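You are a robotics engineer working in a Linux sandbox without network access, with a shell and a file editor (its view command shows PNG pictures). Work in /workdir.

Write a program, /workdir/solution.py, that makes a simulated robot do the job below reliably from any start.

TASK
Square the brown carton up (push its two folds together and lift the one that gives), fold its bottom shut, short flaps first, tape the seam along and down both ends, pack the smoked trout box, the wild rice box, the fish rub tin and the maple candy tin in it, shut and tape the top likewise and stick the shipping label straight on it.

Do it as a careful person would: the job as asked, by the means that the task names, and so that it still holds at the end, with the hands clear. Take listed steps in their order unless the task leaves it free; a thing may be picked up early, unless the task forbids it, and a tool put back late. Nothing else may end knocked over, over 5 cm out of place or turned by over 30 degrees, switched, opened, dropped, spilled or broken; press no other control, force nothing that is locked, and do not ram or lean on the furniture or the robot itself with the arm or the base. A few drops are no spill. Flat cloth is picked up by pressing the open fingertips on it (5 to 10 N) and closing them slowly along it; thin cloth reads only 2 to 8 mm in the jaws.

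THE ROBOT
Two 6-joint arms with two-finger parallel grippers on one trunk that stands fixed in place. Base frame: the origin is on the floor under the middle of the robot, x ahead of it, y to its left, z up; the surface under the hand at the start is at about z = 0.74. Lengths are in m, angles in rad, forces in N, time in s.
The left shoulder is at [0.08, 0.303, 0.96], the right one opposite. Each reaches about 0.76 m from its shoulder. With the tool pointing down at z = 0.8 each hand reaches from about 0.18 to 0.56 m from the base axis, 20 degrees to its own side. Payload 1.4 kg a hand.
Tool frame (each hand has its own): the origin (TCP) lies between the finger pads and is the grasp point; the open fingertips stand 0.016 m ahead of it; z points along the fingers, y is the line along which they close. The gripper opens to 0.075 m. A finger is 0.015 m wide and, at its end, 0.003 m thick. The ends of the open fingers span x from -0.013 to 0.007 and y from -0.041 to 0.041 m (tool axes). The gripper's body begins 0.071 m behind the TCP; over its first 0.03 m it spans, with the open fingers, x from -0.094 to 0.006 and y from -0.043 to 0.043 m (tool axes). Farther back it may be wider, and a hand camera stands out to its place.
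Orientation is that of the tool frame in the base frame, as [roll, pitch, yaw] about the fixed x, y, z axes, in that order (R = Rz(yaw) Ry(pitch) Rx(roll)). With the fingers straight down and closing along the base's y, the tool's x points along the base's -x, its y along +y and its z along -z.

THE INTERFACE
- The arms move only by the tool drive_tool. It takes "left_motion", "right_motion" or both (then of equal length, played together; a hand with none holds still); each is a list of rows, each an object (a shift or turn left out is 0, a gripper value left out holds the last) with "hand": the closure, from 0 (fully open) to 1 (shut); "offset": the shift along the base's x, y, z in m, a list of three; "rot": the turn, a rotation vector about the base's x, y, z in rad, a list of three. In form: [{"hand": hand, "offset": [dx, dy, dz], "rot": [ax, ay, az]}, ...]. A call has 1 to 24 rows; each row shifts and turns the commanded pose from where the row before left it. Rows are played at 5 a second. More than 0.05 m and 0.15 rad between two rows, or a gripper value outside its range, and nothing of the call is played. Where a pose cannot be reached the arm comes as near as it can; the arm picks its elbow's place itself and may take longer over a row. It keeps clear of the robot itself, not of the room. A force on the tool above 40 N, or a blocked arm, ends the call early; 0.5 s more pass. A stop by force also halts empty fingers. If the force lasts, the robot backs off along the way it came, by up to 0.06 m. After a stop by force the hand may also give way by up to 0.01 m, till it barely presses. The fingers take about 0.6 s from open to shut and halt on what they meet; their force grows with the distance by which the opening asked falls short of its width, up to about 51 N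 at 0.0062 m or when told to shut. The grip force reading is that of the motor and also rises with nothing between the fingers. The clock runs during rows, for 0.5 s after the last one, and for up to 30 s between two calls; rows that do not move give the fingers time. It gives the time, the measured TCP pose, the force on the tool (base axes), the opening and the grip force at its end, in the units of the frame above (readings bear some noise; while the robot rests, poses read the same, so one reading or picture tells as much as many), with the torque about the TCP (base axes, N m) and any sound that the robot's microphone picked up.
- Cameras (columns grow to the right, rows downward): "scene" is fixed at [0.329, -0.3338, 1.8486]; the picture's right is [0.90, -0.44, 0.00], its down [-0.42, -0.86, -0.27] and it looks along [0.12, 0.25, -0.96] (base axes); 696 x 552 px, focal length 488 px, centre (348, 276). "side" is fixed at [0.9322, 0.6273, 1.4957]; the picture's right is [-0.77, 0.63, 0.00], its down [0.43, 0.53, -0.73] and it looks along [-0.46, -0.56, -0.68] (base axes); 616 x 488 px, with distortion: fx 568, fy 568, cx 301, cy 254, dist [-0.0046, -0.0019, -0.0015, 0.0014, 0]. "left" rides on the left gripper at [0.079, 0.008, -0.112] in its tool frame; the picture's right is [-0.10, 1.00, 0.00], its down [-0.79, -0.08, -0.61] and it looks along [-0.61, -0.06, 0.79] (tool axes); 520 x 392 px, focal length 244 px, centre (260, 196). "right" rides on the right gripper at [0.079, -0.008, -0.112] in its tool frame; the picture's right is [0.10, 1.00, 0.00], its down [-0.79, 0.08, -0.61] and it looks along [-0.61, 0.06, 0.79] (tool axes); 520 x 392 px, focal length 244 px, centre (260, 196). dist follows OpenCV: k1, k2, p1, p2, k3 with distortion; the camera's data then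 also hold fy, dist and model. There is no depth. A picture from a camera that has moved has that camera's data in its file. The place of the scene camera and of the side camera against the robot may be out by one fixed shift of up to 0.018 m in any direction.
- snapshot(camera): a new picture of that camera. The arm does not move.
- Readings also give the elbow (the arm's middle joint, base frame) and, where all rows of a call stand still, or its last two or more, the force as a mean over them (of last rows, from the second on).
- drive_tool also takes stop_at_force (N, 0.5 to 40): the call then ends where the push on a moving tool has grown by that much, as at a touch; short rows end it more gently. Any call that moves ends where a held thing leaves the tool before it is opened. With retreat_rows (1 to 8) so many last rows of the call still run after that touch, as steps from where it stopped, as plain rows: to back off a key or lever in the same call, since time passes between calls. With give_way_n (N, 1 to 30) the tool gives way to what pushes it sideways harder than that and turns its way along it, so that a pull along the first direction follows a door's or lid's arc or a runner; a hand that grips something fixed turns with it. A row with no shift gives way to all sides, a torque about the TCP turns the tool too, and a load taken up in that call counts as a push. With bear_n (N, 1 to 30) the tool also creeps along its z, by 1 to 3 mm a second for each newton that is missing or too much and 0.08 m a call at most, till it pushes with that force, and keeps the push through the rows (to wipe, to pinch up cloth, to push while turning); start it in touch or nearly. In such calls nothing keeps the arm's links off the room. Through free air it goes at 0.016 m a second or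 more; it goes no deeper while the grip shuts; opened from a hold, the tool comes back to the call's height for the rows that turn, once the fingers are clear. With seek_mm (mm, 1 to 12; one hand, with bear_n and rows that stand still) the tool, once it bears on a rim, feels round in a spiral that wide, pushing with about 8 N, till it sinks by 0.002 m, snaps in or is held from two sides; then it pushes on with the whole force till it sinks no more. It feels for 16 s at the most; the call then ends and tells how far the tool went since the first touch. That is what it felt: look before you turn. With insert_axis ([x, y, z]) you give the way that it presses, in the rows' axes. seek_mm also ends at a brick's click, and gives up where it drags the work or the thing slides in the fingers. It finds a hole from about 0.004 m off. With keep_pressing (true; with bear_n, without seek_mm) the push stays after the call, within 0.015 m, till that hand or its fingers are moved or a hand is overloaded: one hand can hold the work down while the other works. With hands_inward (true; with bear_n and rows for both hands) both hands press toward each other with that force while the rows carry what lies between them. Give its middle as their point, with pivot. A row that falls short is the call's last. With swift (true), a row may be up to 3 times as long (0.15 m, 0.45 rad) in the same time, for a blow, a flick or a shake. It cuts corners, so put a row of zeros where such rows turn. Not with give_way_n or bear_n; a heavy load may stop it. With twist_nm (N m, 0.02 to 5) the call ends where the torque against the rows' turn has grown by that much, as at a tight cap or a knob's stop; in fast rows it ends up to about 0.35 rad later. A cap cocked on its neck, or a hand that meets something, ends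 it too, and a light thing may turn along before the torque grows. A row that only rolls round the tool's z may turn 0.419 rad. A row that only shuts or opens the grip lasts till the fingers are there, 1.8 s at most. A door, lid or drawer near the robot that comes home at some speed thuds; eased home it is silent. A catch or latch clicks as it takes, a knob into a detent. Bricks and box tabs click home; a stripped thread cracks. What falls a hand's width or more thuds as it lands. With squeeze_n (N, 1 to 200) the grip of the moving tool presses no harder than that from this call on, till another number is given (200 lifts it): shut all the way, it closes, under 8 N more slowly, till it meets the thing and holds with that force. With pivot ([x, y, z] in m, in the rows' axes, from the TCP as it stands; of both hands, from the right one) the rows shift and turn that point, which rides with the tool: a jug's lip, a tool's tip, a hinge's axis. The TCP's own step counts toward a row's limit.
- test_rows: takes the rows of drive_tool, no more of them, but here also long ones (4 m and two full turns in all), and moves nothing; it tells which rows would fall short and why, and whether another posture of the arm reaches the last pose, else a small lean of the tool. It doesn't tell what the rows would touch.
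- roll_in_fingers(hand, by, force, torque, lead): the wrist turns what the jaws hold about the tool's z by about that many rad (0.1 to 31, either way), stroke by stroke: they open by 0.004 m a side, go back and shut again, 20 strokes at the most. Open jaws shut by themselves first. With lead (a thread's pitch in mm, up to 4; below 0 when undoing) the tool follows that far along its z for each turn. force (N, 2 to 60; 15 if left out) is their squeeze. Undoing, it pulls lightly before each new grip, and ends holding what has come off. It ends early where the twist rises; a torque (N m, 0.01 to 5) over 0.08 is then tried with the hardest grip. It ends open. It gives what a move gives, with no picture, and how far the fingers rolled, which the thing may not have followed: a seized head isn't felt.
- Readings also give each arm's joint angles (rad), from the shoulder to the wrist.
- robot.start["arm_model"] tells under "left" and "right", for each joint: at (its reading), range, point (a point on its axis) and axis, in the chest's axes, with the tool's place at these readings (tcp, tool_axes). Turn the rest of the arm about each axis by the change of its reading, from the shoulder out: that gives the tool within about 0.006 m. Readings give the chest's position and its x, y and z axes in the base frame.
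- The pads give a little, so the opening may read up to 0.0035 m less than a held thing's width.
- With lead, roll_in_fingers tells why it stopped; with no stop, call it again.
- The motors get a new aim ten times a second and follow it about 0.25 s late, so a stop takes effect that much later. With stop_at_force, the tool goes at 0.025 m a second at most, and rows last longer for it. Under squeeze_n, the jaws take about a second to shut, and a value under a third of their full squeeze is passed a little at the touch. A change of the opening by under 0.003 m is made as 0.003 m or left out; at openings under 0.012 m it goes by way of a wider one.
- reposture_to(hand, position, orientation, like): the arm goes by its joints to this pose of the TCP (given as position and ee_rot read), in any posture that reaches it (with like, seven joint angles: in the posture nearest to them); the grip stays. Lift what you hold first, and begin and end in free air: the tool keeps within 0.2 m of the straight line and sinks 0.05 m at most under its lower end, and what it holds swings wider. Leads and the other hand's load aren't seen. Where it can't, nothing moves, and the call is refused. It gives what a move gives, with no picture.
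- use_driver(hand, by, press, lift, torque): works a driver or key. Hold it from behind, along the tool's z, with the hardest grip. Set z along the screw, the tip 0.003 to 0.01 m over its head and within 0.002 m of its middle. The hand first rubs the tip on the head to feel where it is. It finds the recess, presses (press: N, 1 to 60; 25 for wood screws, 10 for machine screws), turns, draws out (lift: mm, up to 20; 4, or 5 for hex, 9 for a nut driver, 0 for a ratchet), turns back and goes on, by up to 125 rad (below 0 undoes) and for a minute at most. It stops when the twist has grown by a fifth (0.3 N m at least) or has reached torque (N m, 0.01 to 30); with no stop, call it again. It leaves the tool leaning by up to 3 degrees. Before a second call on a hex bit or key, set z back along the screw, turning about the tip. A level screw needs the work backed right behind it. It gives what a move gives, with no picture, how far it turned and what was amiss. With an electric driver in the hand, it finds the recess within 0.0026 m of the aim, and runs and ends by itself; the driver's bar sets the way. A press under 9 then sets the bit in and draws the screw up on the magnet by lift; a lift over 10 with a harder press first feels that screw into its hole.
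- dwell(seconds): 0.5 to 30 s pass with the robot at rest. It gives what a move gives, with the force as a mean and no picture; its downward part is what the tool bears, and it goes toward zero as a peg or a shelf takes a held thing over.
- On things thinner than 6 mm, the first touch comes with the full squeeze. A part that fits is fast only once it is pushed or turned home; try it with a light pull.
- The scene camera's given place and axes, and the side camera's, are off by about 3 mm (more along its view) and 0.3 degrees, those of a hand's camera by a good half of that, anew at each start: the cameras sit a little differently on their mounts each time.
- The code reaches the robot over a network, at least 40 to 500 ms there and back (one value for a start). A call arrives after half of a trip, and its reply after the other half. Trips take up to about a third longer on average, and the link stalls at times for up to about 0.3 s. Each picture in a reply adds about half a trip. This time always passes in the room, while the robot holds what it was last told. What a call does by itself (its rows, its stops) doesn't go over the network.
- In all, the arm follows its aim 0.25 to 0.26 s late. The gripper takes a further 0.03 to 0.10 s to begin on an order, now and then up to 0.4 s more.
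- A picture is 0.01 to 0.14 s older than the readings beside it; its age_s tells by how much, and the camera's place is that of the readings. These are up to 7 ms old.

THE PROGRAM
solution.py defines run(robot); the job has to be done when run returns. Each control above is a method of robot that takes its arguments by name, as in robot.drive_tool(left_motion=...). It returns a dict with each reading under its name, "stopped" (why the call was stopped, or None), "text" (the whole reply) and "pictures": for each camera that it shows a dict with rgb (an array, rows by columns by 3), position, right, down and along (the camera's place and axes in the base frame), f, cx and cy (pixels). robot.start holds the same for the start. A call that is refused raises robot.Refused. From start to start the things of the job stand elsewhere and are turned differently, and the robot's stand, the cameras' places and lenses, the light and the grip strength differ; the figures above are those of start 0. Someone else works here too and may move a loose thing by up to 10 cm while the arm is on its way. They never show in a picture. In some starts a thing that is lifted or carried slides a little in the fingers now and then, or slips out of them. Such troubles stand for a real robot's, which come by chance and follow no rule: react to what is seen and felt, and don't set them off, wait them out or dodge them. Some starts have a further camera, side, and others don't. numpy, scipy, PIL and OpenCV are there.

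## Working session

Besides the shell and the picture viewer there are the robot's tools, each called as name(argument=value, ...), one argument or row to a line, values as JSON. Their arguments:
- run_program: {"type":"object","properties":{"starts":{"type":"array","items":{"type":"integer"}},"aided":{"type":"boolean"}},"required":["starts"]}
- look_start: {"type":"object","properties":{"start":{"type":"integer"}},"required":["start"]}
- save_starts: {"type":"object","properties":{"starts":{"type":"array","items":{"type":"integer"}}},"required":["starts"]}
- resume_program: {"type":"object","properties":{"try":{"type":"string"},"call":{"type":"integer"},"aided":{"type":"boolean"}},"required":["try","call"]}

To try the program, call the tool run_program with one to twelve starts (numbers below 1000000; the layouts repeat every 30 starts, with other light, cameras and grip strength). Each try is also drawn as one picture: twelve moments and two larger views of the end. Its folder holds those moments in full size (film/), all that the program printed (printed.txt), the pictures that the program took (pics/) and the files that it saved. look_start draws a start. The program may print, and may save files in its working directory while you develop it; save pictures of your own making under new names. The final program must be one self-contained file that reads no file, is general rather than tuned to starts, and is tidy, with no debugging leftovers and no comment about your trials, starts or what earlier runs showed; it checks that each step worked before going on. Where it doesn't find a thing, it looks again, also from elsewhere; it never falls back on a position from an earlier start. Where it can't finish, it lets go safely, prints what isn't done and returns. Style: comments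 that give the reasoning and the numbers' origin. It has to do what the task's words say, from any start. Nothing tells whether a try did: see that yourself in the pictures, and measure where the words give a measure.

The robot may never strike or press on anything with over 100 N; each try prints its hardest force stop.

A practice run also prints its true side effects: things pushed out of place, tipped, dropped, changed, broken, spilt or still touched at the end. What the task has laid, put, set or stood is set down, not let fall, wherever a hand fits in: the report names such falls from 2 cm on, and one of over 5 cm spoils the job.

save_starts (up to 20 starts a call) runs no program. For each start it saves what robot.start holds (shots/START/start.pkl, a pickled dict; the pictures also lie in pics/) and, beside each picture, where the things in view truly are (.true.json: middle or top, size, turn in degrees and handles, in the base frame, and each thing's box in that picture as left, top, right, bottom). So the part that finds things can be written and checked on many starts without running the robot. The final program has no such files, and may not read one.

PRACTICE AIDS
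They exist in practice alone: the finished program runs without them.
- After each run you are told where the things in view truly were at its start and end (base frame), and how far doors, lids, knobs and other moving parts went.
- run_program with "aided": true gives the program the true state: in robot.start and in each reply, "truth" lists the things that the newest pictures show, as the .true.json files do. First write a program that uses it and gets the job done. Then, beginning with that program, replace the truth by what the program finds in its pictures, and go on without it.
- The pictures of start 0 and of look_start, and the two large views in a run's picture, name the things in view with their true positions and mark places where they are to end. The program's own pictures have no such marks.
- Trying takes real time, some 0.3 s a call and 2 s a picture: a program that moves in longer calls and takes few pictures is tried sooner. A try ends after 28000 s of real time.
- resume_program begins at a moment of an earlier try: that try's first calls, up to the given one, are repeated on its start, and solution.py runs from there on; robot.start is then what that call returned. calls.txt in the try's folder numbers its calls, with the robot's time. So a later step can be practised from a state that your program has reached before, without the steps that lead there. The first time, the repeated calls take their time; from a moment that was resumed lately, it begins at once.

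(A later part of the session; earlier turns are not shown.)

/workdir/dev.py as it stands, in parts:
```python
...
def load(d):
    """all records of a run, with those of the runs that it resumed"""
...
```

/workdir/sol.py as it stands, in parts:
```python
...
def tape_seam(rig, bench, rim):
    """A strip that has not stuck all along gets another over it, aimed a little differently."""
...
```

View /workdir/v/m.png

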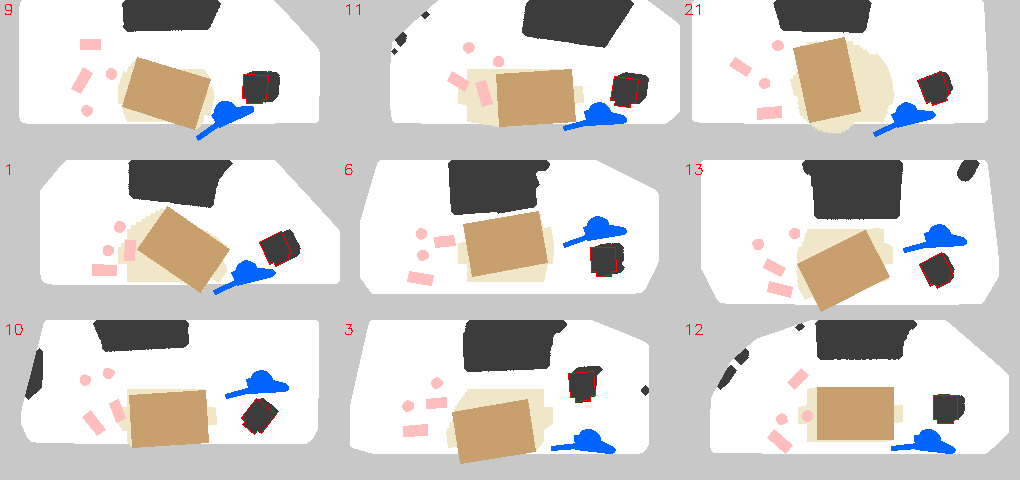

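```bash
cd /workdir
cp devsol.py solution.py; cat solution.py
```

```text
import sys; sys.path.insert(0,'/workdir')
import dev
def run(robot): dev.run(robot,STOP)
STOP=99
```

run_program(
  starts=[9,11,21,12,3,7,13,8,17,18,20,24],
  aided=true,
)

```text
start 9: the program ran to its end; ended at 1161 s after 633 calls; force stops 1, the hardest at 40 N; side effects: none; picture: runs/096_start9/film.png
truly, at the start (base frame, m): smoked trout box middle [0.494, 0.433, 0.754], turned 149.0 degrees; brown carton inside top [0.414, 0.105, 0.823], turned -108.0 degrees; wild rice box middle [0.677, 0.39, 0.758], turned -89.0 degrees; fish rub tin middle [0.527, 0.288, 0.759], turned 164.0 degrees; maple candy tin middle [0.344, 0.409, 0.759], turned -23.0 degrees; shipping label middle [0.437, -0.427, 0.815], turned -93.0 degrees; brown carton back bottom flap middle [0.32, -0.032, 0.751], turned to 0.0 degrees (shut 90.0, open 0.0); brown carton right bottom flap middle [0.314, -0.062, 0.745], turned to -0.0 degrees (shut 90.0, open 0.0); brown carton back wall middle [0.407, -0.061, 0.751], turned to 178.0 degrees (shut 90.0, open 0.0); brown carton right wall middle [0.397, -0.09, 0.745], turned to 2.0 degrees (shut 90.0, open 0.0); brown carton front bottom flap middle [0.369, 0.12, 0.742], turned to 0.0 degrees (shut 90.0, open 0.0); brown carton left bottom flap middle [0.382, 0.147, 0.748], turned to 0.0 degrees (shut 90.0, open 0.0); brown carton back top flap middle [0.494, -0.089, 0.751], turned to 0.0 degrees (shut 90.0, open 0.0); brown carton right top flap middle [0.481, -0.116, 0.745], turned to -0.0 degrees (shut 90.0, open 0.0); brown carton left wall middle [0.466, 0.12, 0.748], turned to 2.0 degrees (shut 90.0, open 0.0); brown carton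 front top flap middle [0.543, 0.063, 0.742], turned to 0.0 degrees (shut 90.0, open 0.0)
truly, at the end (base frame, m): brown carton middle [0.53, 0.002, 0.792], turned -87.0 degrees; smoked trout box middle [0.444, -0.001, 0.757], turned -177.0 degrees; brown carton inside top [0.448, -0.003, 0.748], turned -87.0 degrees; wild rice box middle [0.443, 0.001, 0.789], turned -177.0 degrees; fish rub tin middle [0.405, 0.068, 0.767], turned 78.0 degrees; maple candy tin middle [0.484, 0.072, 0.767], turned -108.0 degrees; shipping label middle [0.414, -0.005, 0.845], turned 2.0 degrees; label feeder middle [0.463, -0.428, 0.777], turned -93.0 degrees
truly, parts that move: brown carton back bottom flap turns from 90 (shut) to 0 (open) degrees: 0 at the start, -18.9 to 90.4 on the way, 90 at the end; brown carton right bottom flap turns from 90 (shut) to 0 (open) degrees: -0 at the start, -0.1 to 157.4 on the way, 90.9 at the end; brown carton back wall turns from 90 (shut) to 0 (open) degrees: 178 at the start, 45 to 178 on the way, 88.2 at the end; brown carton right wall turns from 90 (shut) to 0 (open) degrees: 2 at the start, 2 to 135 on the way, 91.8 at the end; brown carton front bottom flap turns from 90 (shut) to 0 (open) degrees: 0 at the start, 0 to 90.3 on the way, 90 at the end; brown carton left bottom flap turns from 90 (shut) to 0 (open) degrees: 0 at the start, -5.2 to 128.6 on the way, 89.7 at the end; brown carton back top flap turns from 90 (shut) to 0 (open) degrees: 0 at the start, -3.2 to 90.3 on the way, 90.3 at the end; brown carton right top flap turns from 90 (shut) to 0 (open) degrees: -0 at the start, -0.1 to 154.4 on the way, 93.9 at the end
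633 ok

start 11: the program ran to its end; ended at 1211 s after 664 calls; force stops 0; side effects: none; picture: runs/096_start11/film.png
truly, at the start (base frame, m): brown carton middle [0.405, -0.051, 0.742], turned -86.0 degrees; smoked trout box middle [0.433, 0.128, 0.754], turned -162.0 degrees; brown carton inside top [0.36, -0.054, 0.823], turned -86.0 degrees; wild rice box middle [0.492, 0.255, 0.758], turned 57.0 degrees; fish rub tin middle [0.663, 0.203, 0.759], turned -176.0 degrees; maple candy tin middle [0.591, 0.055, 0.759], turned -115.0 degrees; shipping label middle [0.423, -0.573, 0.815], turned -98.0 degrees; brown carton back bottom flap middle [0.324, -0.216, 0.751], turned to 0.0 degrees (shut 90.0, open 0.0); brown carton back wall middle [0.415, -0.21, 0.751], turned to 178.0 degrees (shut 90.0, open 0.0); brown carton left bottom flap middle [0.316, -0.026, 0.748], turned to 0.0 degrees (shut 90.0, open 0.0); brown carton left wall middle [0.403, -0.021, 0.748], turned to 2.0 degrees (shut 90.0, open 0.0); brown carton front bottom flap middle [0.314, -0.057, 0.742], turned to 0.0 degrees (shut 90.0, open 0.0); brown carton back top flap middle [0.506, -0.205, 0.751], turned to 0.0 degrees (shut 90.0, open 0.0); brown carton right top flap middle [0.504, -0.235, 0.745], turned to -0.0 degrees (shut 90.0, open 0.0); brown carton left top flap middle [0.49, -0.015, 0.748], turned to 0.0 degrees (shut 90.0, open 0.0); brown carton front top flap middle [0.496, -0.045, 0.742], turned to 0.0 degrees (shut 90.0, open 0.0)
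truly, at the end (base frame, m): brown carton middle [0.529, -0.105, 0.792], turned -87.0 degrees; smoked trout box middle [0.438, -0.106, 0.757], turned -177.0 degrees; brown carton inside top [0.447, -0.109, 0.748], turned -87.0 degrees; wild rice box middle [0.442, -0.105, 0.789], turned 4.0 degrees; fish rub tin middle [0.404, -0.045, 0.767], turned 78.0 degrees; maple candy tin middle [0.484, -0.035, 0.767], turned 159.0 degrees; shipping label middle [0.409, -0.109, 0.845], turned 1.0 degrees; label feeder middle [0.449, -0.577, 0.777], turned -98.0 degrees
truly, parts that move: brown carton back bottom flap turns from 90 (shut) to 0 (open) degrees: 0 at the start, -19 to 90.5 on the way, 90 at the end; brown carton back wall turns from 90 (shut) to 0 (open) degrees: 178 at the start, 45 to 178 on the way, 88.2 at the end; brown carton left bottom flap turns from 90 (shut) to 0 (open) degrees: 0 at the start, -5.9 to 129.7 on the way, 89.7 at the end; brown carton left wall turns from 90 (shut) to 0 (open) degrees: 2 at the start, 2 to 135 on the way, 91.8 at the end; brown carton front bottom flap turns from 90 (shut) to 0 (open) degrees: 0 at the start, -1.1 to 90.3 on the way, 90 at the end; brown carton back top flap turns from 90 (shut) to 0 (open) degrees: 0 at the start, -2.6 to 90.3 on the way, 90.3 at the end; brown carton right top flap turns from 90 (shut) to 0 (open) degrees: -0 at the start, -0.1 to 157.6 on the way, 91.8 at the end; brown carton left top flap turns from 90 (shut) to 0 (open) degrees: 0 at the start, -5.1 to 124.4 on the way, 90 at the end
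664 ok

start 21: the program ran to its end; ended at 1149 s after 634 calls; force stops 0; side effects: none; picture: runs/096_start21/film.png
truly, at the start (base frame, m): brown carton middle [0.421, 0.097, 0.742], turned 12.0 degrees; smoked trout box middle [0.334, 0.402, 0.754], turned -85.0 degrees; brown carton inside top [0.431, 0.054, 0.823], turned 12.0 degrees; wild rice box middle [0.565, 0.547, 0.758], turned -126.0 degrees; fish rub tin middle [0.673, 0.361, 0.759], turned -155.0 degrees; maple candy tin middle [0.482, 0.426, 0.759], turned 100.0 degrees; shipping label middle [0.437, -0.432, 0.815], turned -69.0 degrees; brown carton left bottom flap middle [0.411, 0.005, 0.748], turned to 0.0 degrees (shut 90.0, open 0.0); brown carton left wall middle [0.392, 0.091, 0.748], turned to 2.0 degrees (shut 90.0, open 0.0); brown carton front bottom flap middle [0.441, 0.008, 0.742], turned to 0.0 degrees (shut 90.0, open 0.0); brown carton left top flap middle [0.373, 0.176, 0.748], turned to 0.0 degrees (shut 90.0, open 0.0); brown carton front top flap middle [0.402, 0.186, 0.742], turned to 0.0 degrees (shut 90.0, open 0.0); blue tape gun middle [0.527, -0.189, 0.769], turned 24.0 degrees; brown carton back top flap middle [0.558, 0.22, 0.751], turned to 0.0 degrees (shut 90.0, open 0.0); brown carton right top flap middle [0.588, 0.223, 0.745], turned to -0.0 degrees (shut 90.0, open 0.0); brown carton back bottom flap middle [0.597, 0.042, 0.751], turned to 0.0 degrees (shut 90.0, open 0.0)
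truly, at the end (base frame, m): brown carton middle [0.521, 0.072, 0.792], turned -85.0 degrees; smoked trout box middle [0.438, 0.07, 0.757], turned -174.0 degrees; brown carton inside top [0.439, 0.065, 0.748], turned -85.0 degrees; wild rice box middle [0.434, 0.074, 0.789], turned -172.0 degrees; fish rub tin middle [0.395, 0.135, 0.767], turned 119.0 degrees; maple candy tin middle [0.475, 0.144, 0.767], turned 94.0 degrees; shipping label middle [0.404, 0.063, 0.845], turned 5.0 degrees; label feeder middle [0.461, -0.423, 0.777], turned -69.0 degrees
truly, parts that move: brown carton left bottom flap turns from 90 (shut) to 0 (open) degrees: 0 at the start, -5.5 to 127 on the way, 89.7 at the end; brown carton left wall turns from 90 (shut) to 0 (open) degrees: 2 at the start, 2 to 135 on the way, 91.9 at the end; brown carton front bottom flap turns from 90 (shut) to 0 (open) degrees: 0 at the start, -0.9 to 90.3 on the way, 90 at the end; brown carton left top flap turns from 90 (shut) to 0 (open) degrees: 0 at the start, -5.8 to 124.4 on the way, 90 at the end; brown carton front top flap turns from 90 (shut) to 0 (open) degrees: 0 at the start, -0.8 to 90.4 on the way, 90.2 at the end; brown carton back top flap turns from 90 (shut) to 0 (open) degrees: 0 at the start, -2.3 to 90.3 on the way, 90.3 at the end; brown carton right top flap turns from 90 (shut) to 0 (open) degrees: -0 at the start, -0.1 to 155.9 on the way, 94.1 at the end; brown carton back bottom flap turns from 90 (shut) to 0 (open) degrees: 0 at the start, -19.3 to 90.6 on the way, 90 at the end
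634 ok

start 12: the program ran to its end; ended at 666 s after 321 calls; force stops 0; side effects: post gun is still touched; picture: runs/096_start12/film.png
truly, at the start (base frame, m): brown carton middle [0.43, 0.05, 0.742], turned -90.0 degrees; smoked trout box middle [0.292, 0.349, 0.754], turned 48.0 degrees; brown carton inside top [0.385, 0.05, 0.823], turned -90.0 degrees; wild rice box middle [0.604, 0.256, 0.758], turned -47.0 degrees; fish rub tin middle [0.402, 0.338, 0.759], turned 66.0 degrees; maple candy tin middle [0.419, 0.21, 0.759], turned -169.0 degrees; shipping label middle [0.435, -0.48, 0.815], turned -90.0 degrees; brown carton back bottom flap middle [0.339, -0.11, 0.751], turned to 0.0 degrees (shut 90.0, open 0.0); brown carton right bottom flap middle [0.343, -0.14, 0.745], turned to -0.0 degrees (shut 90.0, open 0.0); brown carton front bottom flap middle [0.339, 0.05, 0.742], turned to 0.0 degrees (shut 90.0, open 0.0); brown carton left bottom flap middle [0.343, 0.08, 0.748], turned to 0.0 degrees (shut 90.0, open 0.0); brown carton back wall middle [0.43, -0.11, 0.751], turned to 178.0 degrees (shut 90.0, open 0.0); brown carton right wall middle [0.43, -0.14, 0.745], turned to 2.0 degrees (shut 90.0, open 0.0); brown carton left wall middle [0.43, 0.08, 0.748], turned to 2.0 degrees (shut 90.0, open 0.0); brown carton back top flap middle [0.521, -0.11, 0.751], turned to 0.0 degrees (shut 90.0, open 0.0); brown carton right top flap middle [0.517, -0.14, 0.745], turned to -0.0 degrees (shut 90.0, open 0.0)
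truly, at the end (base frame, m): brown carton middle [0.363, -0.121, 0.871], turned -93.0 degrees; smoked trout box middle [0.292, 0.349, 0.754], turned 48.0 degrees; brown carton inside top [0.445, -0.125, 0.916], turned -93.0 degrees; wild rice box middle [0.517, 0.36, 0.758], turned -1.0 degrees; fish rub tin middle [0.402, 0.338, 0.759], turned 66.0 degrees; maple candy tin middle [0.428, 0.429, 0.759], turned -169.0 degrees; shipping label middle [0.435, -0.48, 0.815], turned -90.0 degrees; blue tape gun middle [0.417, -0.42, 1.017], turned -102.0 degrees; brown carton right wall middle [0.439, -0.237, 0.871], turned to 89.9 degrees (shut 90.0, open 0.0); brown carton right bottom flap middle [0.441, -0.196, 0.916], turned to 93.5 degrees (shut 90.0, open 0.0); label feeder middle [0.461, -0.48, 0.777], turned -90.0 degrees; brown carton front bottom flap middle [0.395, -0.122, 0.947], turned to 52.3 degrees (shut 90.0, open 0.0); brown carton back bottom flap middle [0.495, -0.128, 0.947], turned to 52.6 degrees (shut 90.0, open 0.0); brown carton right top flap middle [0.439, -0.237, 0.784], turned to 0.0 degrees (shut 90.0, open 0.0); brown carton back wall middle [0.527, -0.13, 0.871], turned to 90.1 degrees (shut 90.0, open 0.0); brown carton left bottom flap middle [0.449, -0.054, 0.92], turned to 87.3 degrees (shut 90.0, open 0.0)
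truly, parts that move: brown carton back bottom flap turns from 90 (shut) to 0 (open) degrees: 0 at the start, -18.5 to 90.6 on the way, 52.6 at the end; brown carton right bottom flap turns from 90 (shut) to 0 (open) degrees: -0 at the start, -0 to 155.9 on the way, 93.5 at the end; brown carton front bottom flap turns from 90 (shut) to 0 (open) degrees: 0 at the start, -0.1 to 90.3 on the way, 52.3 at the end; brown carton left bottom flap turns from 90 (shut) to 0 (open) degrees: 0 at the start, -5.8 to 126 on the way, 87.3 at the end; brown carton back wall turns from 90 (shut) to 0 (open) degrees: 178 at the start, 45 to 178 on the way, 90.1 at the end; brown carton right wall turns from 90 (shut) to 0 (open) degrees: 2 at the start, 2 to 135 on the way, 89.9 at the end; brown carton left wall turns from 90 (shut) to 0 (open) degrees: 2 at the start, 2 to 135 on the way, 89.6 at the end; brown carton back top flap turns from 90 (shut) to 0 (open) degrees: 0 at the start, -1.8 to 2.1 on the way, 1.3 at the end
The strip is cut short, because an arm stopped (stopped in row 24 (right hand): the arm was blocked; the commanded pose is now the measured one).
The strip is cut short, because an arm stopped (stopped in row 5 (right hand): the arm was blocked; the commanded pose is now the measured one).
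The strip is cut short, because an arm stopped (stopped in row 24 (right hand): the arm was blocked; the commanded pose is now the measured one).
319 FAILED an arm stopped (stopped in row 7 (right hand): the arm was blocked; the commanded pose is now the measured one) @tape_bottom:1917 tape_seam:1903 use_gun:1870

start 3: the program ran to its end; ended at 1214 s after 603 calls; force stops 0; side effects: none; picture: runs/096_start3/film.png
truly, at the start (base frame, m): brown carton middle [0.33, 0.155, 0.742], turned -81.0 degrees; smoked trout box middle [0.346, 0.468, 0.754], turned 93.0 degrees; brown carton inside top [0.286, 0.148, 0.823], turned -81.0 degrees; wild rice box middle [0.483, 0.363, 0.758], turned -87.0 degrees; fish rub tin middle [0.586, 0.361, 0.759], turned -23.0 degrees; maple candy tin middle [0.469, 0.506, 0.759], turned 66.0 degrees; shipping label middle [0.55, -0.364, 0.815], turned -86.0 degrees; brown carton back bottom flap middle [0.265, -0.017, 0.751], turned to 0.0 degrees (shut 90.0, open 0.0); brown carton back wall middle [0.355, -0.003, 0.751], turned to 178.0 degrees (shut 90.0, open 0.0); brown carton front bottom flap middle [0.24, 0.14, 0.742], turned to 0.0 degrees (shut 90.0, open 0.0); brown carton left bottom flap middle [0.239, 0.171, 0.748], turned to 0.0 degrees (shut 90.0, open 0.0); brown carton left wall middle [0.325, 0.185, 0.748], turned to 2.0 degrees (shut 90.0, open 0.0); brown carton back top flap middle [0.445, 0.011, 0.751], turned to 0.0 degrees (shut 90.0, open 0.0); brown carton front top flap middle [0.42, 0.169, 0.742], turned to 0.0 degrees (shut 90.0, open 0.0); brown carton left top flap middle [0.412, 0.198, 0.748], turned to 0.0 degrees (shut 90.0, open 0.0); blue tape gun middle [0.43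, -0.203, 0.769], turned 1.0 degrees
truly, at the end (base frame, m): brown carton middle [0.525, 0.047, 0.792], turned -85.0 degrees; smoked trout box middle [0.433, 0.042, 0.757], turned 5.0 degrees; brown carton inside top [0.443, 0.04, 0.748], turned -85.0 degrees; wild rice box middle [0.434, 0.045, 0.789], turned -174.0 degrees; fish rub tin middle [0.399, 0.102, 0.767], turned -109.0 degrees; maple candy tin middle [0.475, 0.115, 0.767], turned -18.0 degrees; shipping label middle [0.401, 0.043, 0.845], turned 6.0 degrees
truly, parts that move: brown carton back bottom flap turns from 90 (shut) to 0 (open) degrees: 0 at the start, -18.8 to 90.6 on the way, 90 at the end; brown carton back wall turns from 90 (shut) to 0 (open) degrees: 178 at the start, 45 to 178 on the way, 88.2 at the end; brown carton front bottom flap turns from 90 (shut) to 0 (open) degrees: 0 at the start, -1.2 to 90.3 on the way, 90 at the end; brown carton left bottom flap turns from 90 (shut) to 0 (open) degrees: 0 at the start, -4.7 to 130 on the way, 89.7 at the end; brown carton left wall turns from 90 (shut) to 0 (open) degrees: 2 at the start, 2 to 135 on the way, 91.8 at the end; brown carton back top flap turns from 90 (shut) to 0 (open) degrees: 0 at the start, -1.5 to 90.3 on the way, 90.2 at the end; brown carton front top flap turns from 90 (shut) to 0 (open) degrees: 0 at the start, -0.8 to 90.4 on the way, 90.2 at the end; brown carton left top flap turns from 90 (shut) to 0 (open) degrees: 0 at the start, -4.7 to 124.7 on the way, 90 at the end
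The strip is cut short, because an arm stopped (stopped in row 3 (right hand): the arm was blocked (forearm on the robot's body); the commanded pose is now the measured one).
603 ok

start 7: the program ran to its end; ended at 1292 s after 663 calls; force stops 0; side effects: none; picture: runs/096_start7/film.png
truly, at the start (base frame, m): brown carton middle [0.429, 0.0, 0.742], turned -81.0 degrees; smoked trout box middle [0.351, 0.425, 0.754], turned -100.0 degrees; brown carton inside top [0.385, -0.006, 0.823], turned -81.0 degrees; wild rice box middle [0.614, 0.388, 0.758], turned 32.0 degrees; fish rub tin middle [0.291, 0.184, 0.759], turned -152.0 degrees; maple candy tin middle [0.405, 0.288, 0.759], turned 40.0 degrees; shipping label middle [0.381, -0.528, 0.815], turned -74.0 degrees; brown carton front bottom flap middle [0.338, -0.013, 0.742], turned to 0.0 degrees (shut 90.0, open 0.0); brown carton left bottom flap middle [0.338, 0.017, 0.748], turned to 0.0 degrees (shut 90.0, open 0.0); brown carton back bottom flap middle [0.362, -0.172, 0.751], turned to 0.0 degrees (shut 90.0, open 0.0); brown carton left wall middle [0.424, 0.03, 0.748], turned to 2.0 degrees (shut 90.0, open 0.0); brown carton back wall middle [0.453, -0.158, 0.751], turned to 178.0 degrees (shut 90.0, open 0.0); brown carton left top flap middle [0.511, 0.043, 0.748], turned to 0.0 degrees (shut 90.0, open 0.0); brown carton front top flap middle [0.519, 0.014, 0.742], turned to 0.0 degrees (shut 90.0, open 0.0); brown carton back top flap middle [0.543, -0.144, 0.751], turned to 0.0 degrees (shut 90.0, open 0.0); brown carton right top flap middle [0.543, -0.175, 0.745], turned to -0.0 degrees (shut 90.0, open 0.0)
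truly, at the end (base frame, m): brown carton middle [0.534, -0.075, 0.792], turned -84.0 degrees; smoked trout box middle [0.448, -0.079, 0.757], turned -174.0 degrees; brown carton inside top [0.452, -0.083, 0.748], turned -84.0 degrees; wild rice box middle [0.446, -0.08, 0.789], turned 5.0 degrees; fish rub tin middle [0.406, -0.02, 0.767], turned 124.0 degrees; maple candy tin middle [0.483, -0.006, 0.767], turned -50.0 degrees; shipping label middle [0.421, -0.08, 0.845], turned 6.0 degrees; label feeder middle [0.406, -0.521, 0.777], turned -74.0 degrees
truly, parts that move: brown carton front bottom flap turns from 90 (shut) to 0 (open) degrees: 0 at the start, -1 to 90.3 on the way, 90 at the end; brown carton left bottom flap turns from 90 (shut) to 0 (open) degrees: 0 at the start, -5.5 to 126.9 on the way, 89.7 at the end; brown carton back bottom flap turns from 90 (shut) to 0 (open) degrees: 0 at the start, -18.7 to 90.4 on the way, 90 at the end; brown carton left wall turns from 90 (shut) to 0 (open) degrees: 2 at the start, 2 to 135 on the way, 91.8 at the end; brown carton back wall turns from 90 (shut) to 0 (open) degrees: 178 at the start, 45 to 178 on the way, 88.2 at the end; brown carton left top flap turns from 90 (shut) to 0 (open) degrees: 0 at the start, -5.8 to 126.7 on the way, 89.9 at the end; brown carton front top flap turns from 90 (shut) to 0 (open) degrees: 0 at the start, -0.9 to 90.4 on the way, 90.1 at the end; brown carton back top flap turns from 90 (shut) to 0 (open) degrees: 0 at the start, -1.5 to 90.3 on the way, 90.1 at the end
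663 ok

start 13: the program ran to its end; ended at 1464 s after 676 calls; force stops 0; side effects: none; picture: runs/096_start13/film.png
truly, at the start (base frame, m): brown carton middle [0.312, 0.102, 0.742], turned -63.0 degrees; smoked trout box middle [0.251, 0.348, 0.754], turned -104.0 degrees; brown carton inside top [0.272, 0.082, 0.823], turned -63.0 degrees; wild rice box middle [0.362, 0.378, 0.758], turned -118.0 degrees; fish rub tin middle [0.48, 0.46, 0.759], turned -114.0 degrees; maple candy tin middle [0.536, 0.276, 0.759], turned -4.0 degrees; shipping label middle [0.328, -0.447, 0.815], turned -62.0 degrees; brown carton back bottom flap middle [0.303, -0.082, 0.751], turned to 0.0 degrees (shut 90.0, open 0.0); brown carton front bottom flap middle [0.231, 0.06, 0.742], turned to 0.0 degrees (shut 90.0, open 0.0); brown carton left bottom flap middle [0.221, 0.089, 0.748], turned to 0.0 degrees (shut 90.0, open 0.0); brown carton back wall middle [0.385, -0.041, 0.751], turned to 178.0 degrees (shut 90.0, open 0.0); brown carton left wall middle [0.299, 0.129, 0.748], turned to 2.0 degrees (shut 90.0, open 0.0); brown carton left top flap middle [0.377, 0.168, 0.748], turned to 0.0 degrees (shut 90.0, open 0.0); brown carton back top flap middle [0.466, 0.0, 0.751], turned to 0.0 degrees (shut 90.0, open 0.0); brown carton front top flap middle [0.394, 0.143, 0.742], turned to 0.0 degrees (shut 90.0, open 0.0); blue tape gun middle [0.415, -0.248, 0.769], turned 3.0 degrees
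truly, at the end (base frame, m): brown carton middle [0.531, -0.001, 0.792], turned -86.0 degrees; smoked trout box middle [0.439, -0.004, 0.757], turned -174.0 degrees; brown carton inside top [0.449, -0.007, 0.748], turned -86.0 degrees; wild rice box middle [0.44, -0.004, 0.789], turned -175.0 degrees; fish rub tin middle [0.406, 0.058, 0.767], turned 160.0 degrees; maple candy tin middle [0.485, 0.068, 0.767], turned -90.0 degrees; shipping label middle [0.415, -0.008, 0.845], turned 3.0 degrees; label feeder middle [0.351, -0.435, 0.777], turned -62.0 degrees
truly, parts that move: brown carton back bottom flap turns from 90 (shut) to 0 (open) degrees: 0 at the start, -19.8 to 90.8 on the way, 90 at the end; brown carton front bottom flap turns from 90 (shut) to 0 (open) degrees: 0 at the start, -1 to 90.3 on the way, 90 at the end; brown carton left bottom flap turns from 90 (shut) to 0 (open) degrees: 0 at the start, -4.8 to 144.9 on the way, 89.7 at the end; brown carton back wall turns from 90 (shut) to 0 (open) degrees: 178 at the start, 45 to 178 on the way, 88.1 at the end; brown carton left wall turns from 90 (shut) to 0 (open) degrees: 2 at the start, 2 to 135 on the way, 91.9 at the end; brown carton left top flap turns from 90 (shut) to 0 (open) degrees: 0 at the start, -5.9 to 125.1 on the way, 89.9 at the end; brown carton back top flap turns from 90 (shut) to 0 (open) degrees: 0 at the start, -2.4 to 90.3 on the way, 90.2 at the end; brown carton front top flap turns from 90 (shut) to 0 (open) degrees: 0 at the start, -1.1 to 90.4 on the way, 90.2 at the end
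676 ok

start 8: the program ran to its end; ended at 1136 s after 638 calls; force stops 0; side effects: none; picture: runs/096_start8/film.png
truly, at the start (base frame, m): brown carton middle [0.382, -0.035, 0.742], turned -119.0 degrees; smoked trout box middle [0.355, 0.341, 0.754], turned 151.0 degrees; brown carton inside top [0.342, -0.014, 0.824], turned -119.0 degrees; wild rice box middle [0.301, 0.182, 0.758], turned 172.0 degrees; fish rub tin middle [0.456, 0.207, 0.759], turned -176.0 degrees; maple candy tin middle [0.538, 0.138, 0.759], turned 142.0 degrees; shipping label middle [0.325, -0.566, 0.815], turned -110.0 degrees; brown carton back wall middle [0.304, -0.175, 0.751], turned to 178.0 degrees (shut 90.0, open 0.0); brown carton back top flap middle [0.384, -0.219, 0.751], turned to 0.1 degrees (shut 90.0, open 0.0); brown carton right wall middle [0.289, -0.201, 0.744], turned to 2.0 degrees (shut 90.0, open 0.0); brown carton back bottom flap middle [0.224, -0.13, 0.751], turned to 0.0 degrees (shut 90.0, open 0.0); brown carton front top flap middle [0.461, -0.079, 0.742], turned to 0.0 degrees (shut 90.0, open 0.0); brown carton left wall middle [0.396, -0.009, 0.749], turned to 2.0 degrees (shut 90.0, open 0.0); brown carton left top flap middle [0.473, -0.051, 0.749], turned to 0.0 degrees (shut 90.0, open 0.0); blue tape gun middle [0.424, -0.328, 0.769], turned -6.0 degrees; brown carton left bottom flap middle [0.32, 0.034, 0.749], turned to 0.0 degrees (shut 90.0, open 0.0)
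truly, at the end (base frame, m): brown carton middle [0.529, -0.106, 0.792], turned -86.0 degrees; smoked trout box middle [0.438, -0.11, 0.757], turned -175.0 degrees; brown carton inside top [0.447, -0.111, 0.748], turned -86.0 degrees; wild rice box middle [0.437, -0.106, 0.789], turned -174.0 degrees; fish rub tin middle [0.404, -0.043, 0.767], turned 99.0 degrees; maple candy tin middle [0.479, -0.041, 0.767], turned 40.0 degrees; shipping label middle [0.404, -0.119, 0.845], turned 3.0 degrees; label feeder middle [0.35, -0.575, 0.777], turned -110.0 degrees; blue tape gun middle [0.422, -0.329, 0.769], turned -6.0 degrees
truly, parts that move: brown carton back wall turns from 90 (shut) to 0 (open) degrees: 178 at the start, 45 to 178 on the way, 88.2 at the end; brown carton back top flap turns from 90 (shut) to 0 (open) degrees: 0.1 at the start, -2.1 to 90.3 on the way, 90.3 at the end; brown carton right wall turns from 90 (shut) to 0 (open) degrees: 2 at the start, 2 to 135 on the way, 91.8 at the end; brown carton back bottom flap turns from 90 (shut) to 0 (open) degrees: 0 at the start, -19.6 to 90.7 on the way, 90 at the end; brown carton front top flap turns from 90 (shut) to 0 (open) degrees: 0 at the start, 0 to 90.4 on the way, 90.2 at the end; brown carton left wall turns from 90 (shut) to 0 (open) degrees: 2 at the start, 2 to 135 on the way, 91.8 at the end; brown carton left top flap turns from 90 (shut) to 0 (open) degrees: 0 at the start, -4.8 to 125.3 on the way, 90 at the end; brown carton left bottom flap turns from 90 (shut) to 0 (open) degrees: 0 at the start, -4.7 to 130.7 on the way, 89.7 at the end
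638 ok

start 17: the program ran to its end; ended at 1261 s after 681 calls; force stops 0; side effects: none; picture: runs/096_start17/film.png
truly, at the start (base frame, m): brown carton middle [0.48, 0.0, 0.742], turned -90.0 degrees; smoked trout box middle [0.364, 0.272, 0.754], turned -78.0 degrees; brown carton inside top [0.435, 0.0, 0.823], turned -90.0 degrees; wild rice box middle [0.477, 0.293, 0.758], turned 51.0 degrees; fish rub tin middle [0.635, 0.278, 0.759], turned 116.0 degrees; maple candy tin middle [0.61, 0.19, 0.759], turned 130.0 degrees; shipping label middle [0.485, -0.53, 0.815], turned -90.0 degrees; brown carton back bottom flap middle [0.389, -0.16, 0.751], turned to 0.0 degrees (shut 90.0, open 0.0); brown carton right bottom flap middle [0.393, -0.19, 0.745], turned to -0.0 degrees (shut 90.0, open 0.0); brown carton front bottom flap middle [0.389, 0.0, 0.742], turned to 0.0 degrees (shut 90.0, open 0.0); brown carton left bottom flap middle [0.393, 0.03, 0.748], turned to 0.0 degrees (shut 90.0, open 0.0); brown carton back wall middle [0.48, -0.16, 0.751], turned to 178.0 degrees (shut 90.0, open 0.0); brown carton right wall middle [0.48, -0.19, 0.745], turned to 2.0 degrees (shut 90.0, open 0.0); brown carton left wall middle [0.48, 0.03, 0.748], turned to 2.0 degrees (shut 90.0, open 0.0); brown carton back top flap middle [0.571, -0.16, 0.751], turned to 0.0 degrees (shut 90.0, open 0.0); brown carton right top flap middle [0.568, -0.19, 0.745], turned to -0.0 degrees (shut 90.0, open 0.0)
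truly, at the end (base frame, m): brown carton middle [0.533, -0.11, 0.792], turned -87.0 degrees; smoked trout box middle [0.441, -0.11, 0.757], turned -177.0 degrees; brown carton inside top [0.451, -0.114, 0.748], turned -87.0 degrees; wild rice box middle [0.445, -0.109, 0.789], turned 4.0 degrees; fish rub tin middle [0.409, -0.047, 0.767], turned 30.0 degrees; maple candy tin middle [0.486, -0.038, 0.767], turned 49.0 degrees; shipping label middle [0.419, -0.119, 0.845], turned 1.0 degrees; label feeder middle [0.511, -0.53, 0.777], turned -90.0 degrees
truly, parts that move: brown carton back bottom flap turns from 90 (shut) to 0 (open) degrees: 0 at the start, -19.6 to 90.7 on the way, 90 at the end; brown carton right bottom flap turns from 90 (shut) to 0 (open) degrees: -0 at the start, -0.2 to 154.6 on the way, 90.3 at the end; brown carton front bottom flap turns from 90 (shut) to 0 (open) degrees: 0 at the start, -1.5 to 90.3 on the way, 90 at the end; brown carton left bottom flap turns from 90 (shut) to 0 (open) degrees: 0 at the start, -5.4 to 129.2 on the way, 89.7 at the end; brown carton back wall turns from 90 (shut) to 0 (open) degrees: 178 at the start, 45 to 178 on the way, 88.3 at the end; brown carton right wall turns from 90 (shut) to 0 (open) degrees: 2 at the start, 2 to 135 on the way, 91.7 at the end; brown carton left wall turns from 90 (shut) to 0 (open) degrees: 2 at the start, 2 to 135 on the way, 91.7 at the end; brown carton back top flap turns from 90 (shut) to 0 (open) degrees: 0 at the start, -2.3 to 90.3 on the way, 90.3 at the end
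681 ok

start 18: the program ran to its end; ended at 376 s after 209 calls; force stops 0; side effects: none; picture: runs/096_start18/film.png
truly, at the start (base frame, m): brown carton middle [0.497, -0.032, 0.742], turned -91.0 degrees; smoked trout box middle [0.296, 0.139, 0.754], turned -22.0 degrees; brown carton inside top [0.452, -0.031, 0.823], turned -91.0 degrees; wild rice box middle [0.43, 0.147, 0.758], turned -95.0 degrees; fish rub tin middle [0.504, 0.274, 0.759], turned -51.0 degrees; maple candy tin middle [0.534, 0.186, 0.759], turned -112.0 degrees; shipping label middle [0.367, -0.617, 0.815], turned -50.0 degrees; brown carton back bottom flap middle [0.402, -0.19, 0.751], turned to 0.0 degrees (shut 90.0, open 0.0); brown carton back wall middle [0.493, -0.192, 0.751], turned to 178.0 degrees (shut 90.0, open 0.0); brown carton front bottom flap middle [0.405, -0.03, 0.742], turned to 0.0 degrees (shut 90.0, open 0.0); brown carton left bottom flap middle [0.41, 0.0, 0.748], turned to 0.0 degrees (shut 90.0, open 0.0); brown carton left wall middle [0.497, -0.002, 0.748], turned to 2.0 degrees (shut 90.0, open 0.0); brown carton back top flap middle [0.584, -0.194, 0.751], turned to 0.0 degrees (shut 90.0, open 0.0); blue tape gun middle [0.452, -0.397, 0.769], turned 9.0 degrees; brown carton front top flap middle [0.588, -0.034, 0.742], turned to 0.0 degrees (shut 90.0, open 0.0); brown carton left top flap middle [0.585, -0.004, 0.748], turned to 0.0 degrees (shut 90.0, open 0.0)
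truly, at the end (base frame, m): brown carton middle [0.43, 0.18, 0.742], turned -87.0 degrees; smoked trout box middle [0.403, 0.362, 0.754], turned -1.0 degrees; brown carton inside top [0.386, 0.177, 0.823], turned -87.0 degrees; wild rice box middle [0.405, 0.46, 0.758], turned -180.0 degrees; fish rub tin middle [0.283, 0.413, 0.759], turned -54.0 degrees; maple candy tin middle [0.528, 0.361, 0.759], turned -117.0 degrees; shipping label middle [0.367, -0.617, 0.815], turned -50.0 degrees; brown carton left wall middle [0.429, 0.21, 0.748], turned to 2.0 degrees (shut 90.0, open 0.0); brown carton left bottom flap middle [0.342, 0.205, 0.748], turned to 0.0 degrees (shut 90.0, open 0.0); brown carton left top flap middle [0.516, 0.214, 0.748], turned to 0.0 degrees (shut 90.0, open 0.0); brown carton front bottom flap middle [0.339, 0.175, 0.742], turned to 0.1 degrees (shut 90.0, open 0.0); brown carton front top flap middle [0.522, 0.185, 0.742], turned to 0.0 degrees (shut 90.0, open 0.0); brown carton right wall middle [0.441, -0.01, 0.745], turned to 2.0 degrees (shut 90.0, open 0.0); brown carton right bottom flap middle [0.353, -0.015, 0.745], turned to -0.0 degrees (shut 90.0, open 0.0); brown carton back wall middle [0.439, 0.02, 0.751], turned to 178.0 degrees (shut 90.0, open 0.0); brown carton back bottom flap middle [0.348, 0.015, 0.751], turned to 0.0 degrees (shut 90.0, open 0.0)
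truly, parts that move: brown carton back bottom flap turns from 90 (shut) to 0 (open) degrees: 0 at the start, 0 to 0 on the way, 0 at the end; brown carton back wall turns from 90 (shut) to 0 (open) degrees: 178 at the start, 178 to 178 on the way, 178 at the end; brown carton front bottom flap turns from 90 (shut) to 0 (open) degrees: 0 at the start, 0 to 0.1 on the way, 0.1 at the end; brown carton left bottom flap turns from 90 (shut) to 0 (open) degrees: 0 at the start, 0 to 0 on the way, 0 at the end; brown carton left wall turns from 90 (shut) to 0 (open) degrees: 2 at the start, 2 to 2 on the way, 2 at the end; brown carton back top flap turns from 90 (shut) to 0 (open) degrees: 0 at the start, 0 to 0 on the way, 0 at the end; brown carton front top flap turns from 90 (shut) to 0 (open) degrees: 0 at the start, 0 to 0 on the way, 0 at the end; brown carton left top flap turns from 90 (shut) to 0 (open) degrees: 0 at the start, 0 to 0 on the way, 0 at the end
207 FAILED the flat carton could not be slid into place @square_up:1403 place_flat:1328

start 20: the program ran to its end; ended at 314 s after 163 calls; force stops 0; side effects: none; picture: runs/096_start20/film.png
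truly, at the start (base frame, m): brown carton middle [0.41, 0.003, 0.742], turned -60.0 degrees; smoked trout box middle [0.336, 0.243, 0.754], turned -115.0 degrees; brown carton inside top [0.371, -0.019, 0.823], turned -60.0 degrees; wild rice box middle [0.387, 0.387, 0.758], turned -2.0 degrees; fish rub tin middle [0.524, 0.396, 0.759], turned 111.0 degrees; maple candy tin middle [0.441, 0.264, 0.759], turned 138.0 degrees; shipping label middle [0.352, -0.522, 0.815], turned -109.0 degrees; label feeder middle [0.377, -0.53, 0.777], turned -109.0 degrees; brown carton right bottom flap middle [0.429, -0.205, 0.745], turned to -0.0 degrees (shut 90.0, open 0.0); blue tape gun middle [0.532, -0.341, 0.769], turned -1.0 degrees; brown carton back bottom flap middle [0.41, -0.181, 0.751], turned to 0.0 degrees (shut 90.0, open 0.0); brown carton back wall middle [0.489, -0.136, 0.751], turned to 178.0 degrees (shut 90.0, open 0.0)
truly, at the end (base frame, m): brown carton middle [0.434, 0.194, 0.742], turned -95.0 degrees; smoked trout box middle [0.405, 0.489, 0.754], turned 180.0 degrees; brown carton inside top [0.39, 0.198, 0.823], turned -95.0 degrees; wild rice box middle [0.387, 0.387, 0.758], turned -2.0 degrees; fish rub tin middle [0.524, 0.396, 0.759], turned 111.0 degrees; maple candy tin middle [0.28, 0.438, 0.759], turned 137.0 degrees; shipping label middle [0.352, -0.522, 0.815], turned -109.0 degrees; brown carton back bottom flap middle [0.33, 0.042, 0.751], turned to 0.1 degrees (shut 90.0, open 0.0); brown carton back wall middle [0.421, 0.035, 0.751], turned to 178.0 degrees (shut 90.0, open 0.0); brown carton back top flap middle [0.512, 0.027, 0.751], turned to 0.1 degrees (shut 90.0, open 0.0); brown carton front bottom flap middle [0.343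, 0.202, 0.742], turned to 0.0 degrees (shut 90.0, open 0.0); brown carton left bottom flap middle [0.349, 0.231, 0.748], turned to -0.0 degrees (shut 90.0, open 0.0); brown carton left wall middle [0.437, 0.224, 0.748], turned to 2.0 degrees (shut 90.0, open 0.0); brown carton front top flap middle [0.525, 0.187, 0.742], turned to 0.0 degrees (shut 90.0, open 0.0); brown carton left top flap middle [0.524, 0.217, 0.748], turned to -0.0 degrees (shut 90.0, open 0.0)
truly, parts that move: brown carton right bottom flap turns from 90 (shut) to 0 (open) degrees: -0 at the start, -0 to 0.1 on the way, 0.1 at the end; brown carton back bottom flap turns from 90 (shut) to 0 (open) degrees: 0 at the start, 0 to 0.1 on the way, 0.1 at the end; brown carton back wall turns from 90 (shut) to 0 (open) degrees: 178 at the start, 178 to 178 on the way, 178 at the end; brown carton left wall turns from 90 (shut) to 0 (open) degrees: 2 at the start, 2 to 2 on the way, 2 at the end; brown carton left top flap turns from 90 (shut) to 0 (open) degrees: 0 at the start, 0 to 0 on the way, -0 at the end; brown carton left bottom flap turns from 90 (shut) to 0 (open) degrees: 0 at the start, -0.1 to 0 on the way, -0 at the end; brown carton front top flap turns from 90 (shut) to 0 (open) degrees: 0 at the start, 0 to 0 on the way, 0 at the end; brown carton front bottom flap turns from 90 (shut) to 0 (open) degrees: 0 at the start, 0 to 0 on the way, 0 at the end
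161 FAILED the carton's flap could not be pinched @stand_up:1438

start 24: the program ran to its end; ended at 1151 s after 615 calls; force stops 0; side effects: none; picture: runs/096_start24/film.png
truly, at the start (base frame, m): brown carton middle [0.363, 0.12, 0.742], turned -88.0 degrees; smoked trout box middle [0.348, 0.335, 0.754], turned -68.0 degrees; brown carton inside top [0.318, 0.119, 0.823], turned -88.0 degrees; wild rice box middle [0.565, 0.333, 0.758], turned -127.0 degrees; fish rub tin middle [0.623, 0.178, 0.759], turned -59.0 degrees; maple candy tin middle [0.525, 0.216, 0.759], turned 88.0 degrees; shipping label middle [0.364, -0.497, 0.815], turned -57.0 degrees; brown carton back bottom flap middle [0.276, -0.042, 0.751], turned to 0.0 degrees (shut 90.0, open 0.0); brown carton back wall middle [0.367, -0.04, 0.751], turned to 178.0 degrees (shut 90.0, open 0.0); brown carton left wall middle [0.362, 0.15, 0.748], turned to 2.0 degrees (shut 90.0, open 0.0); brown carton front bottom flap middle [0.271, 0.117, 0.742], turned to 0.0 degrees (shut 90.0, open 0.0); brown carton left top flap middle [0.449, 0.152, 0.748], turned to 0.0 degrees (shut 90.0, open 0.0); brown carton left bottom flap middle [0.274, 0.148, 0.748], turned to 0.0 degrees (shut 90.0, open 0.0); brown carton front top flap middle [0.454, 0.122, 0.742], turned to 0.0 degrees (shut 90.0, open 0.0); brown carton back top flap middle [0.458, -0.037, 0.751], turned to 0.0 degrees (shut 90.0, open 0.0); blue tape gun middle [0.442, -0.299, 0.769], turned 6.0 degrees
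truly, at the end (base frame, m): brown carton middle [0.531, -0.056, 0.792], turned -87.0 degrees; smoked trout box middle [0.441, -0.058, 0.757], turned -178.0 degrees; brown carton inside top [0.449, -0.06, 0.748], turned -87.0 degrees; wild rice box middle [0.444, -0.056, 0.789], turned -178.0 degrees; fish rub tin middle [0.407, 0.008, 0.767], turned -145.0 degrees; maple candy tin middle [0.484, 0.011, 0.767], turned 2.0 degrees; shipping label middle [0.413, -0.062, 0.845], turned 4.0 degrees; label feeder middle [0.385, -0.482, 0.777], turned -57.0 degrees
truly, parts that move: brown carton back bottom flap turns from 90 (shut) to 0 (open) degrees: 0 at the start, -20 to 90.6 on the way, 90 at the end; brown carton back wall turns from 90 (shut) to 0 (open) degrees: 178 at the start, 45 to 178 on the way, 88.2 at the end; brown carton left wall turns from 90 (shut) to 0 (open) degrees: 2 at the start, 2 to 135 on the way, 91.8 at the end; brown carton front bottom flap turns from 90 (shut) to 0 (open) degrees: 0 at the start, -1 to 90.4 on the way, 90 at the end; brown carton left top flap turns from 90 (shut) to 0 (open) degrees: 0 at the start, -5.5 to 129.6 on the way, 90 at the end; brown carton left bottom flap turns from 90 (shut) to 0 (open) degrees: 0 at the start, -5.3 to 130.1 on the way, 89.7 at the end; brown carton front top flap turns from 90 (shut) to 0 (open) degrees: 0 at the start, -0.7 to 90.4 on the way, 90.1 at the end; brown carton back top flap turns from 90 (shut) to 0 (open) degrees: 0 at the start, -2.1 to 90.3 on the way, 90.3 at the end
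615 ok
```

```bash
cd /workdir; ./st 096_12 5 | cut -c1-150 | tail -48; ./py - <<'E'
import dev,numpy as np
for s in(12,3):
  rec=dev.load('runs/096_start%d'%s)
  for n,(c,a,r) in rec.items():
    if r.get('stopped') and 'held thing' not in r['stopped']: print(s,n,r['stopped'][:90],r['right_joint angles'],r['right_position'],r['right_elbow'])
E
```

```text
262 = fit_carton (453,-125 h2.2 () 0.614) T B[90 94 90 90]
263 = spot_gun 258,-276 h-83.2 T -
265 gun:1169 R[2,0,2 r1 w54.9] B[90 94 90 90] G 258,-272,769 y-84 t0 
267 = share still_there 0.033
267 = still_there True 
268 reach:379 R[-1,0,0 r0 w54.9] B[90 94 90 90] 
269 gun:1172 R[-2,-1,0 r0 w22.0] B[90 94 90 90] G 259,-272,769 y-84 t1 
270 gun:1176 R[-1,1,1 r1 w21.7] B[90 94 90 90] G 256,-272,911 y-83 t1 
271 gun:1775 R[2,0,1 r1 w21.7] B[90 94 90 90] G 453,-366,1127 y-85 t92 
272 = gun_seat ((0.00273 0 -0.00702) -1.3) T h -58,-2,-8 tilt -0.4
273 tape:1815 R[3,0,3 r1 w21.7] B[90 94 90 90] G 452,-328,1113 y54 t92 
274 tape:1817 R[1,1,1 r1 w21.7] B[90 94 90 90] G 471,-319,1107 y71 t91 
277 tape:1819 R[0,0,1 r0 w21.7] c 450,-127,871 h2.0 w90 B[90 94 90 90] G 471,-297,1107 y93 t90 
278 tape:1823 R[0,1,1 r0 w21.7] c 450,-127,871 h2.0 w90 B[90 94 90 90] G 470,-297,1107 y92 t90 
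279 tape:1824 L[-1,1,9 r1 w58.0] D99 R[-2,2,-4 r2 w22.0] c 450,-127,871 h2.0 w90 B[90 94 90 90] G 470,-296,1100 y122 t89 heard: rip
280 tape:1825 L[0,1,10 r1 w58.0] D99 R[-1,1,-3 r1 w22.0] c 450,-127,871 h2.0 w90 B[90 94 90 90] G 470,-296,1103 y110 t89 
281 tape:1823 R[0,2,-1 r0 w22.0] D80 B[90 94 90 90] G 470,-296,1118 y93 
282 tape:1824 L[-1,1,9 r1 w58.0] D99 R[-2,2,-6 r2 w22.0] D84 c 450,-127,871 h2.0 w90 B[90 94 90 90] G 470,-296,1111 y125 t88 heard: 
283 tape:1825 L[0,0,0 r0 w58.6] R[0,0,0 r0 w22.0] c 451,-129,871 h1.5 w90 B[89 94 84 81] G 471,-297,1088 y162 t83 
284 tape:1834 L[-5,5,-13 r3] B[88 94 52 53] G 471,-297,1087 y159 t83 heard: snap
285 gun:1864 R[0,1,0 r0 w22.0] B[88 94 52 53] G 471,-297,1087 y158 t83 
286 gun:1870 R[-2,2,-3 r1 w21.7] B[88 94 52 53] G 450,-362,1123 y-86 
287 down:1199 R[-4,3,-3 r1 w21.7] B[- 94 52 -] G 259,-264,797 y-85 t0 
290 down:1201 R[-2,-2,1 r1 w22.0] B[- 94 52 -] G 262,-268,769 y-85 t1 
291 down:1202 R[-1,-2,2 r1 w21.7] 
292 down:1202 R[-1,-3,-1 r1 w54.9] B[- 94 52 -] G 262,-268,769 y-85 t0 
293 down:1203 R[-1,-1,-2 r1 w54.9] B[88 94 52 53] G 262,-268,769 y-85 t0 
295 seam:1904 L[-4,4,-11 r2] R[-3,3,-3 r1 w54.9] G 262,-268,769 y-85 t0 
296 = fit_carton (444,-126 h-2.3 () 0.912) T 
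297 = contrast 2 0 1 3 3 141 94 82 18 4 5 5 3
297 = is_taped False 
298 seam:1908 L[2,0,3 r0] 
299 = fit_carton (444,-124 h-1.9 (57.8 56.8 97.3 91.1 -0.5) 0.949) T 
300 seam:1699 L[-3,3,8 r0 w58.0] c 442,-125,871 h-2.3 w90 B[88 94 52 53] 
303 seam:1701 L[-2,3,9 r1 w57.7] D97 B[90 94 90 90] 
304 = fit_carton (445,-124 h-2.5 () 0.591) T B[90 94 90 90]
305 = spot_gun 261,-272 h-84.0 T -
307 gun:1169 R[0,3,-2 r0 w54.9] c 442,-125,871 h-2.6 w90 B[90 94 90 90] G 262,-268,769 y-85 t0 
310 = share still_there 0.037
310 = still_there True 
311 reach:379 R[2,-1,-2 r0 w54.9] B[90 94 90 90] 
314 gun:1172 R[1,-1,1 r1 w21.7] B[90 94 90 90] G 264,-268,769 y-84 t1 
315 gun:1176 R[-3,0,-2 r1 w21.7] B[90 94 90 90] G 257,-269,906 y-84 t1 
316 gun:1775 R[0,0,0 r0 w21.7] B[89 94 83 82] G 426,-362,1093 y-103 t84 
317 tape:1834 L[-4,8,-11 r3] B[87 94 52 53] G 426,-362,1092 y-104 t84 
318 gun:1864 R[0,0,1 r0 w21.7] B[87 94 52 53] G 426,-362,1093 y-103 t85 
319 gun:1870 R[0,0,0 r0 w21.7] B[87 94 52 53] G 426,-363,1093 y-102 t85 
== 319 FAILED an arm stopped (stopped in row 7 (right hand): the arm was blocked; the commanded pose is now the measured one) @tape_bottom:1
12 242 stopped in row 24 (right hand): the arm was blocked; the commanded pose is now the measure [-0.284, -0.536, 0.0, 2.667, -0.545, 1.269, -0.492] [0.4167, -0.3737, 1.0651] [-0.05, -0.268, 1.187]
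12 283 stopped in row 5 (right hand): the arm was blocked; the commanded pose is now the measured [-0.023, -0.37, 0.0, 2.585, -0.611, 1.484, 0.056] [0.4548, -0.2925, 1.0558] [-0.0159, -0.298, 1.206]
12 316 stopped in row 24 (right hand): the arm was blocked; the commanded pose is now the measure [-0.351, -0.552, 0.0, 2.667, -0.529, 1.218, -0.48] [0.4101, -0.3875, 1.066] [-0.0509, -0.2591, 1.185]
12 319 stopped in row 7 (right hand): the arm was blocked; the commanded pose is now the measured [-0.353, -0.548, 0.0, 2.677, -0.552, 1.23, -0.494] [0.4098, -0.3902, 1.0666] [-0.0499, -0.2591, 1.185]
3 531 stopped in row 3 (right hand): the arm was blocked (forearm on the robot's body); the comm [1.208, 1.735, 0.0, 0.389, -0.576, 2.84, -1.447] [0.4348, 0.2017, 0.8356] [0.16, -0.0381, 0.917]
```

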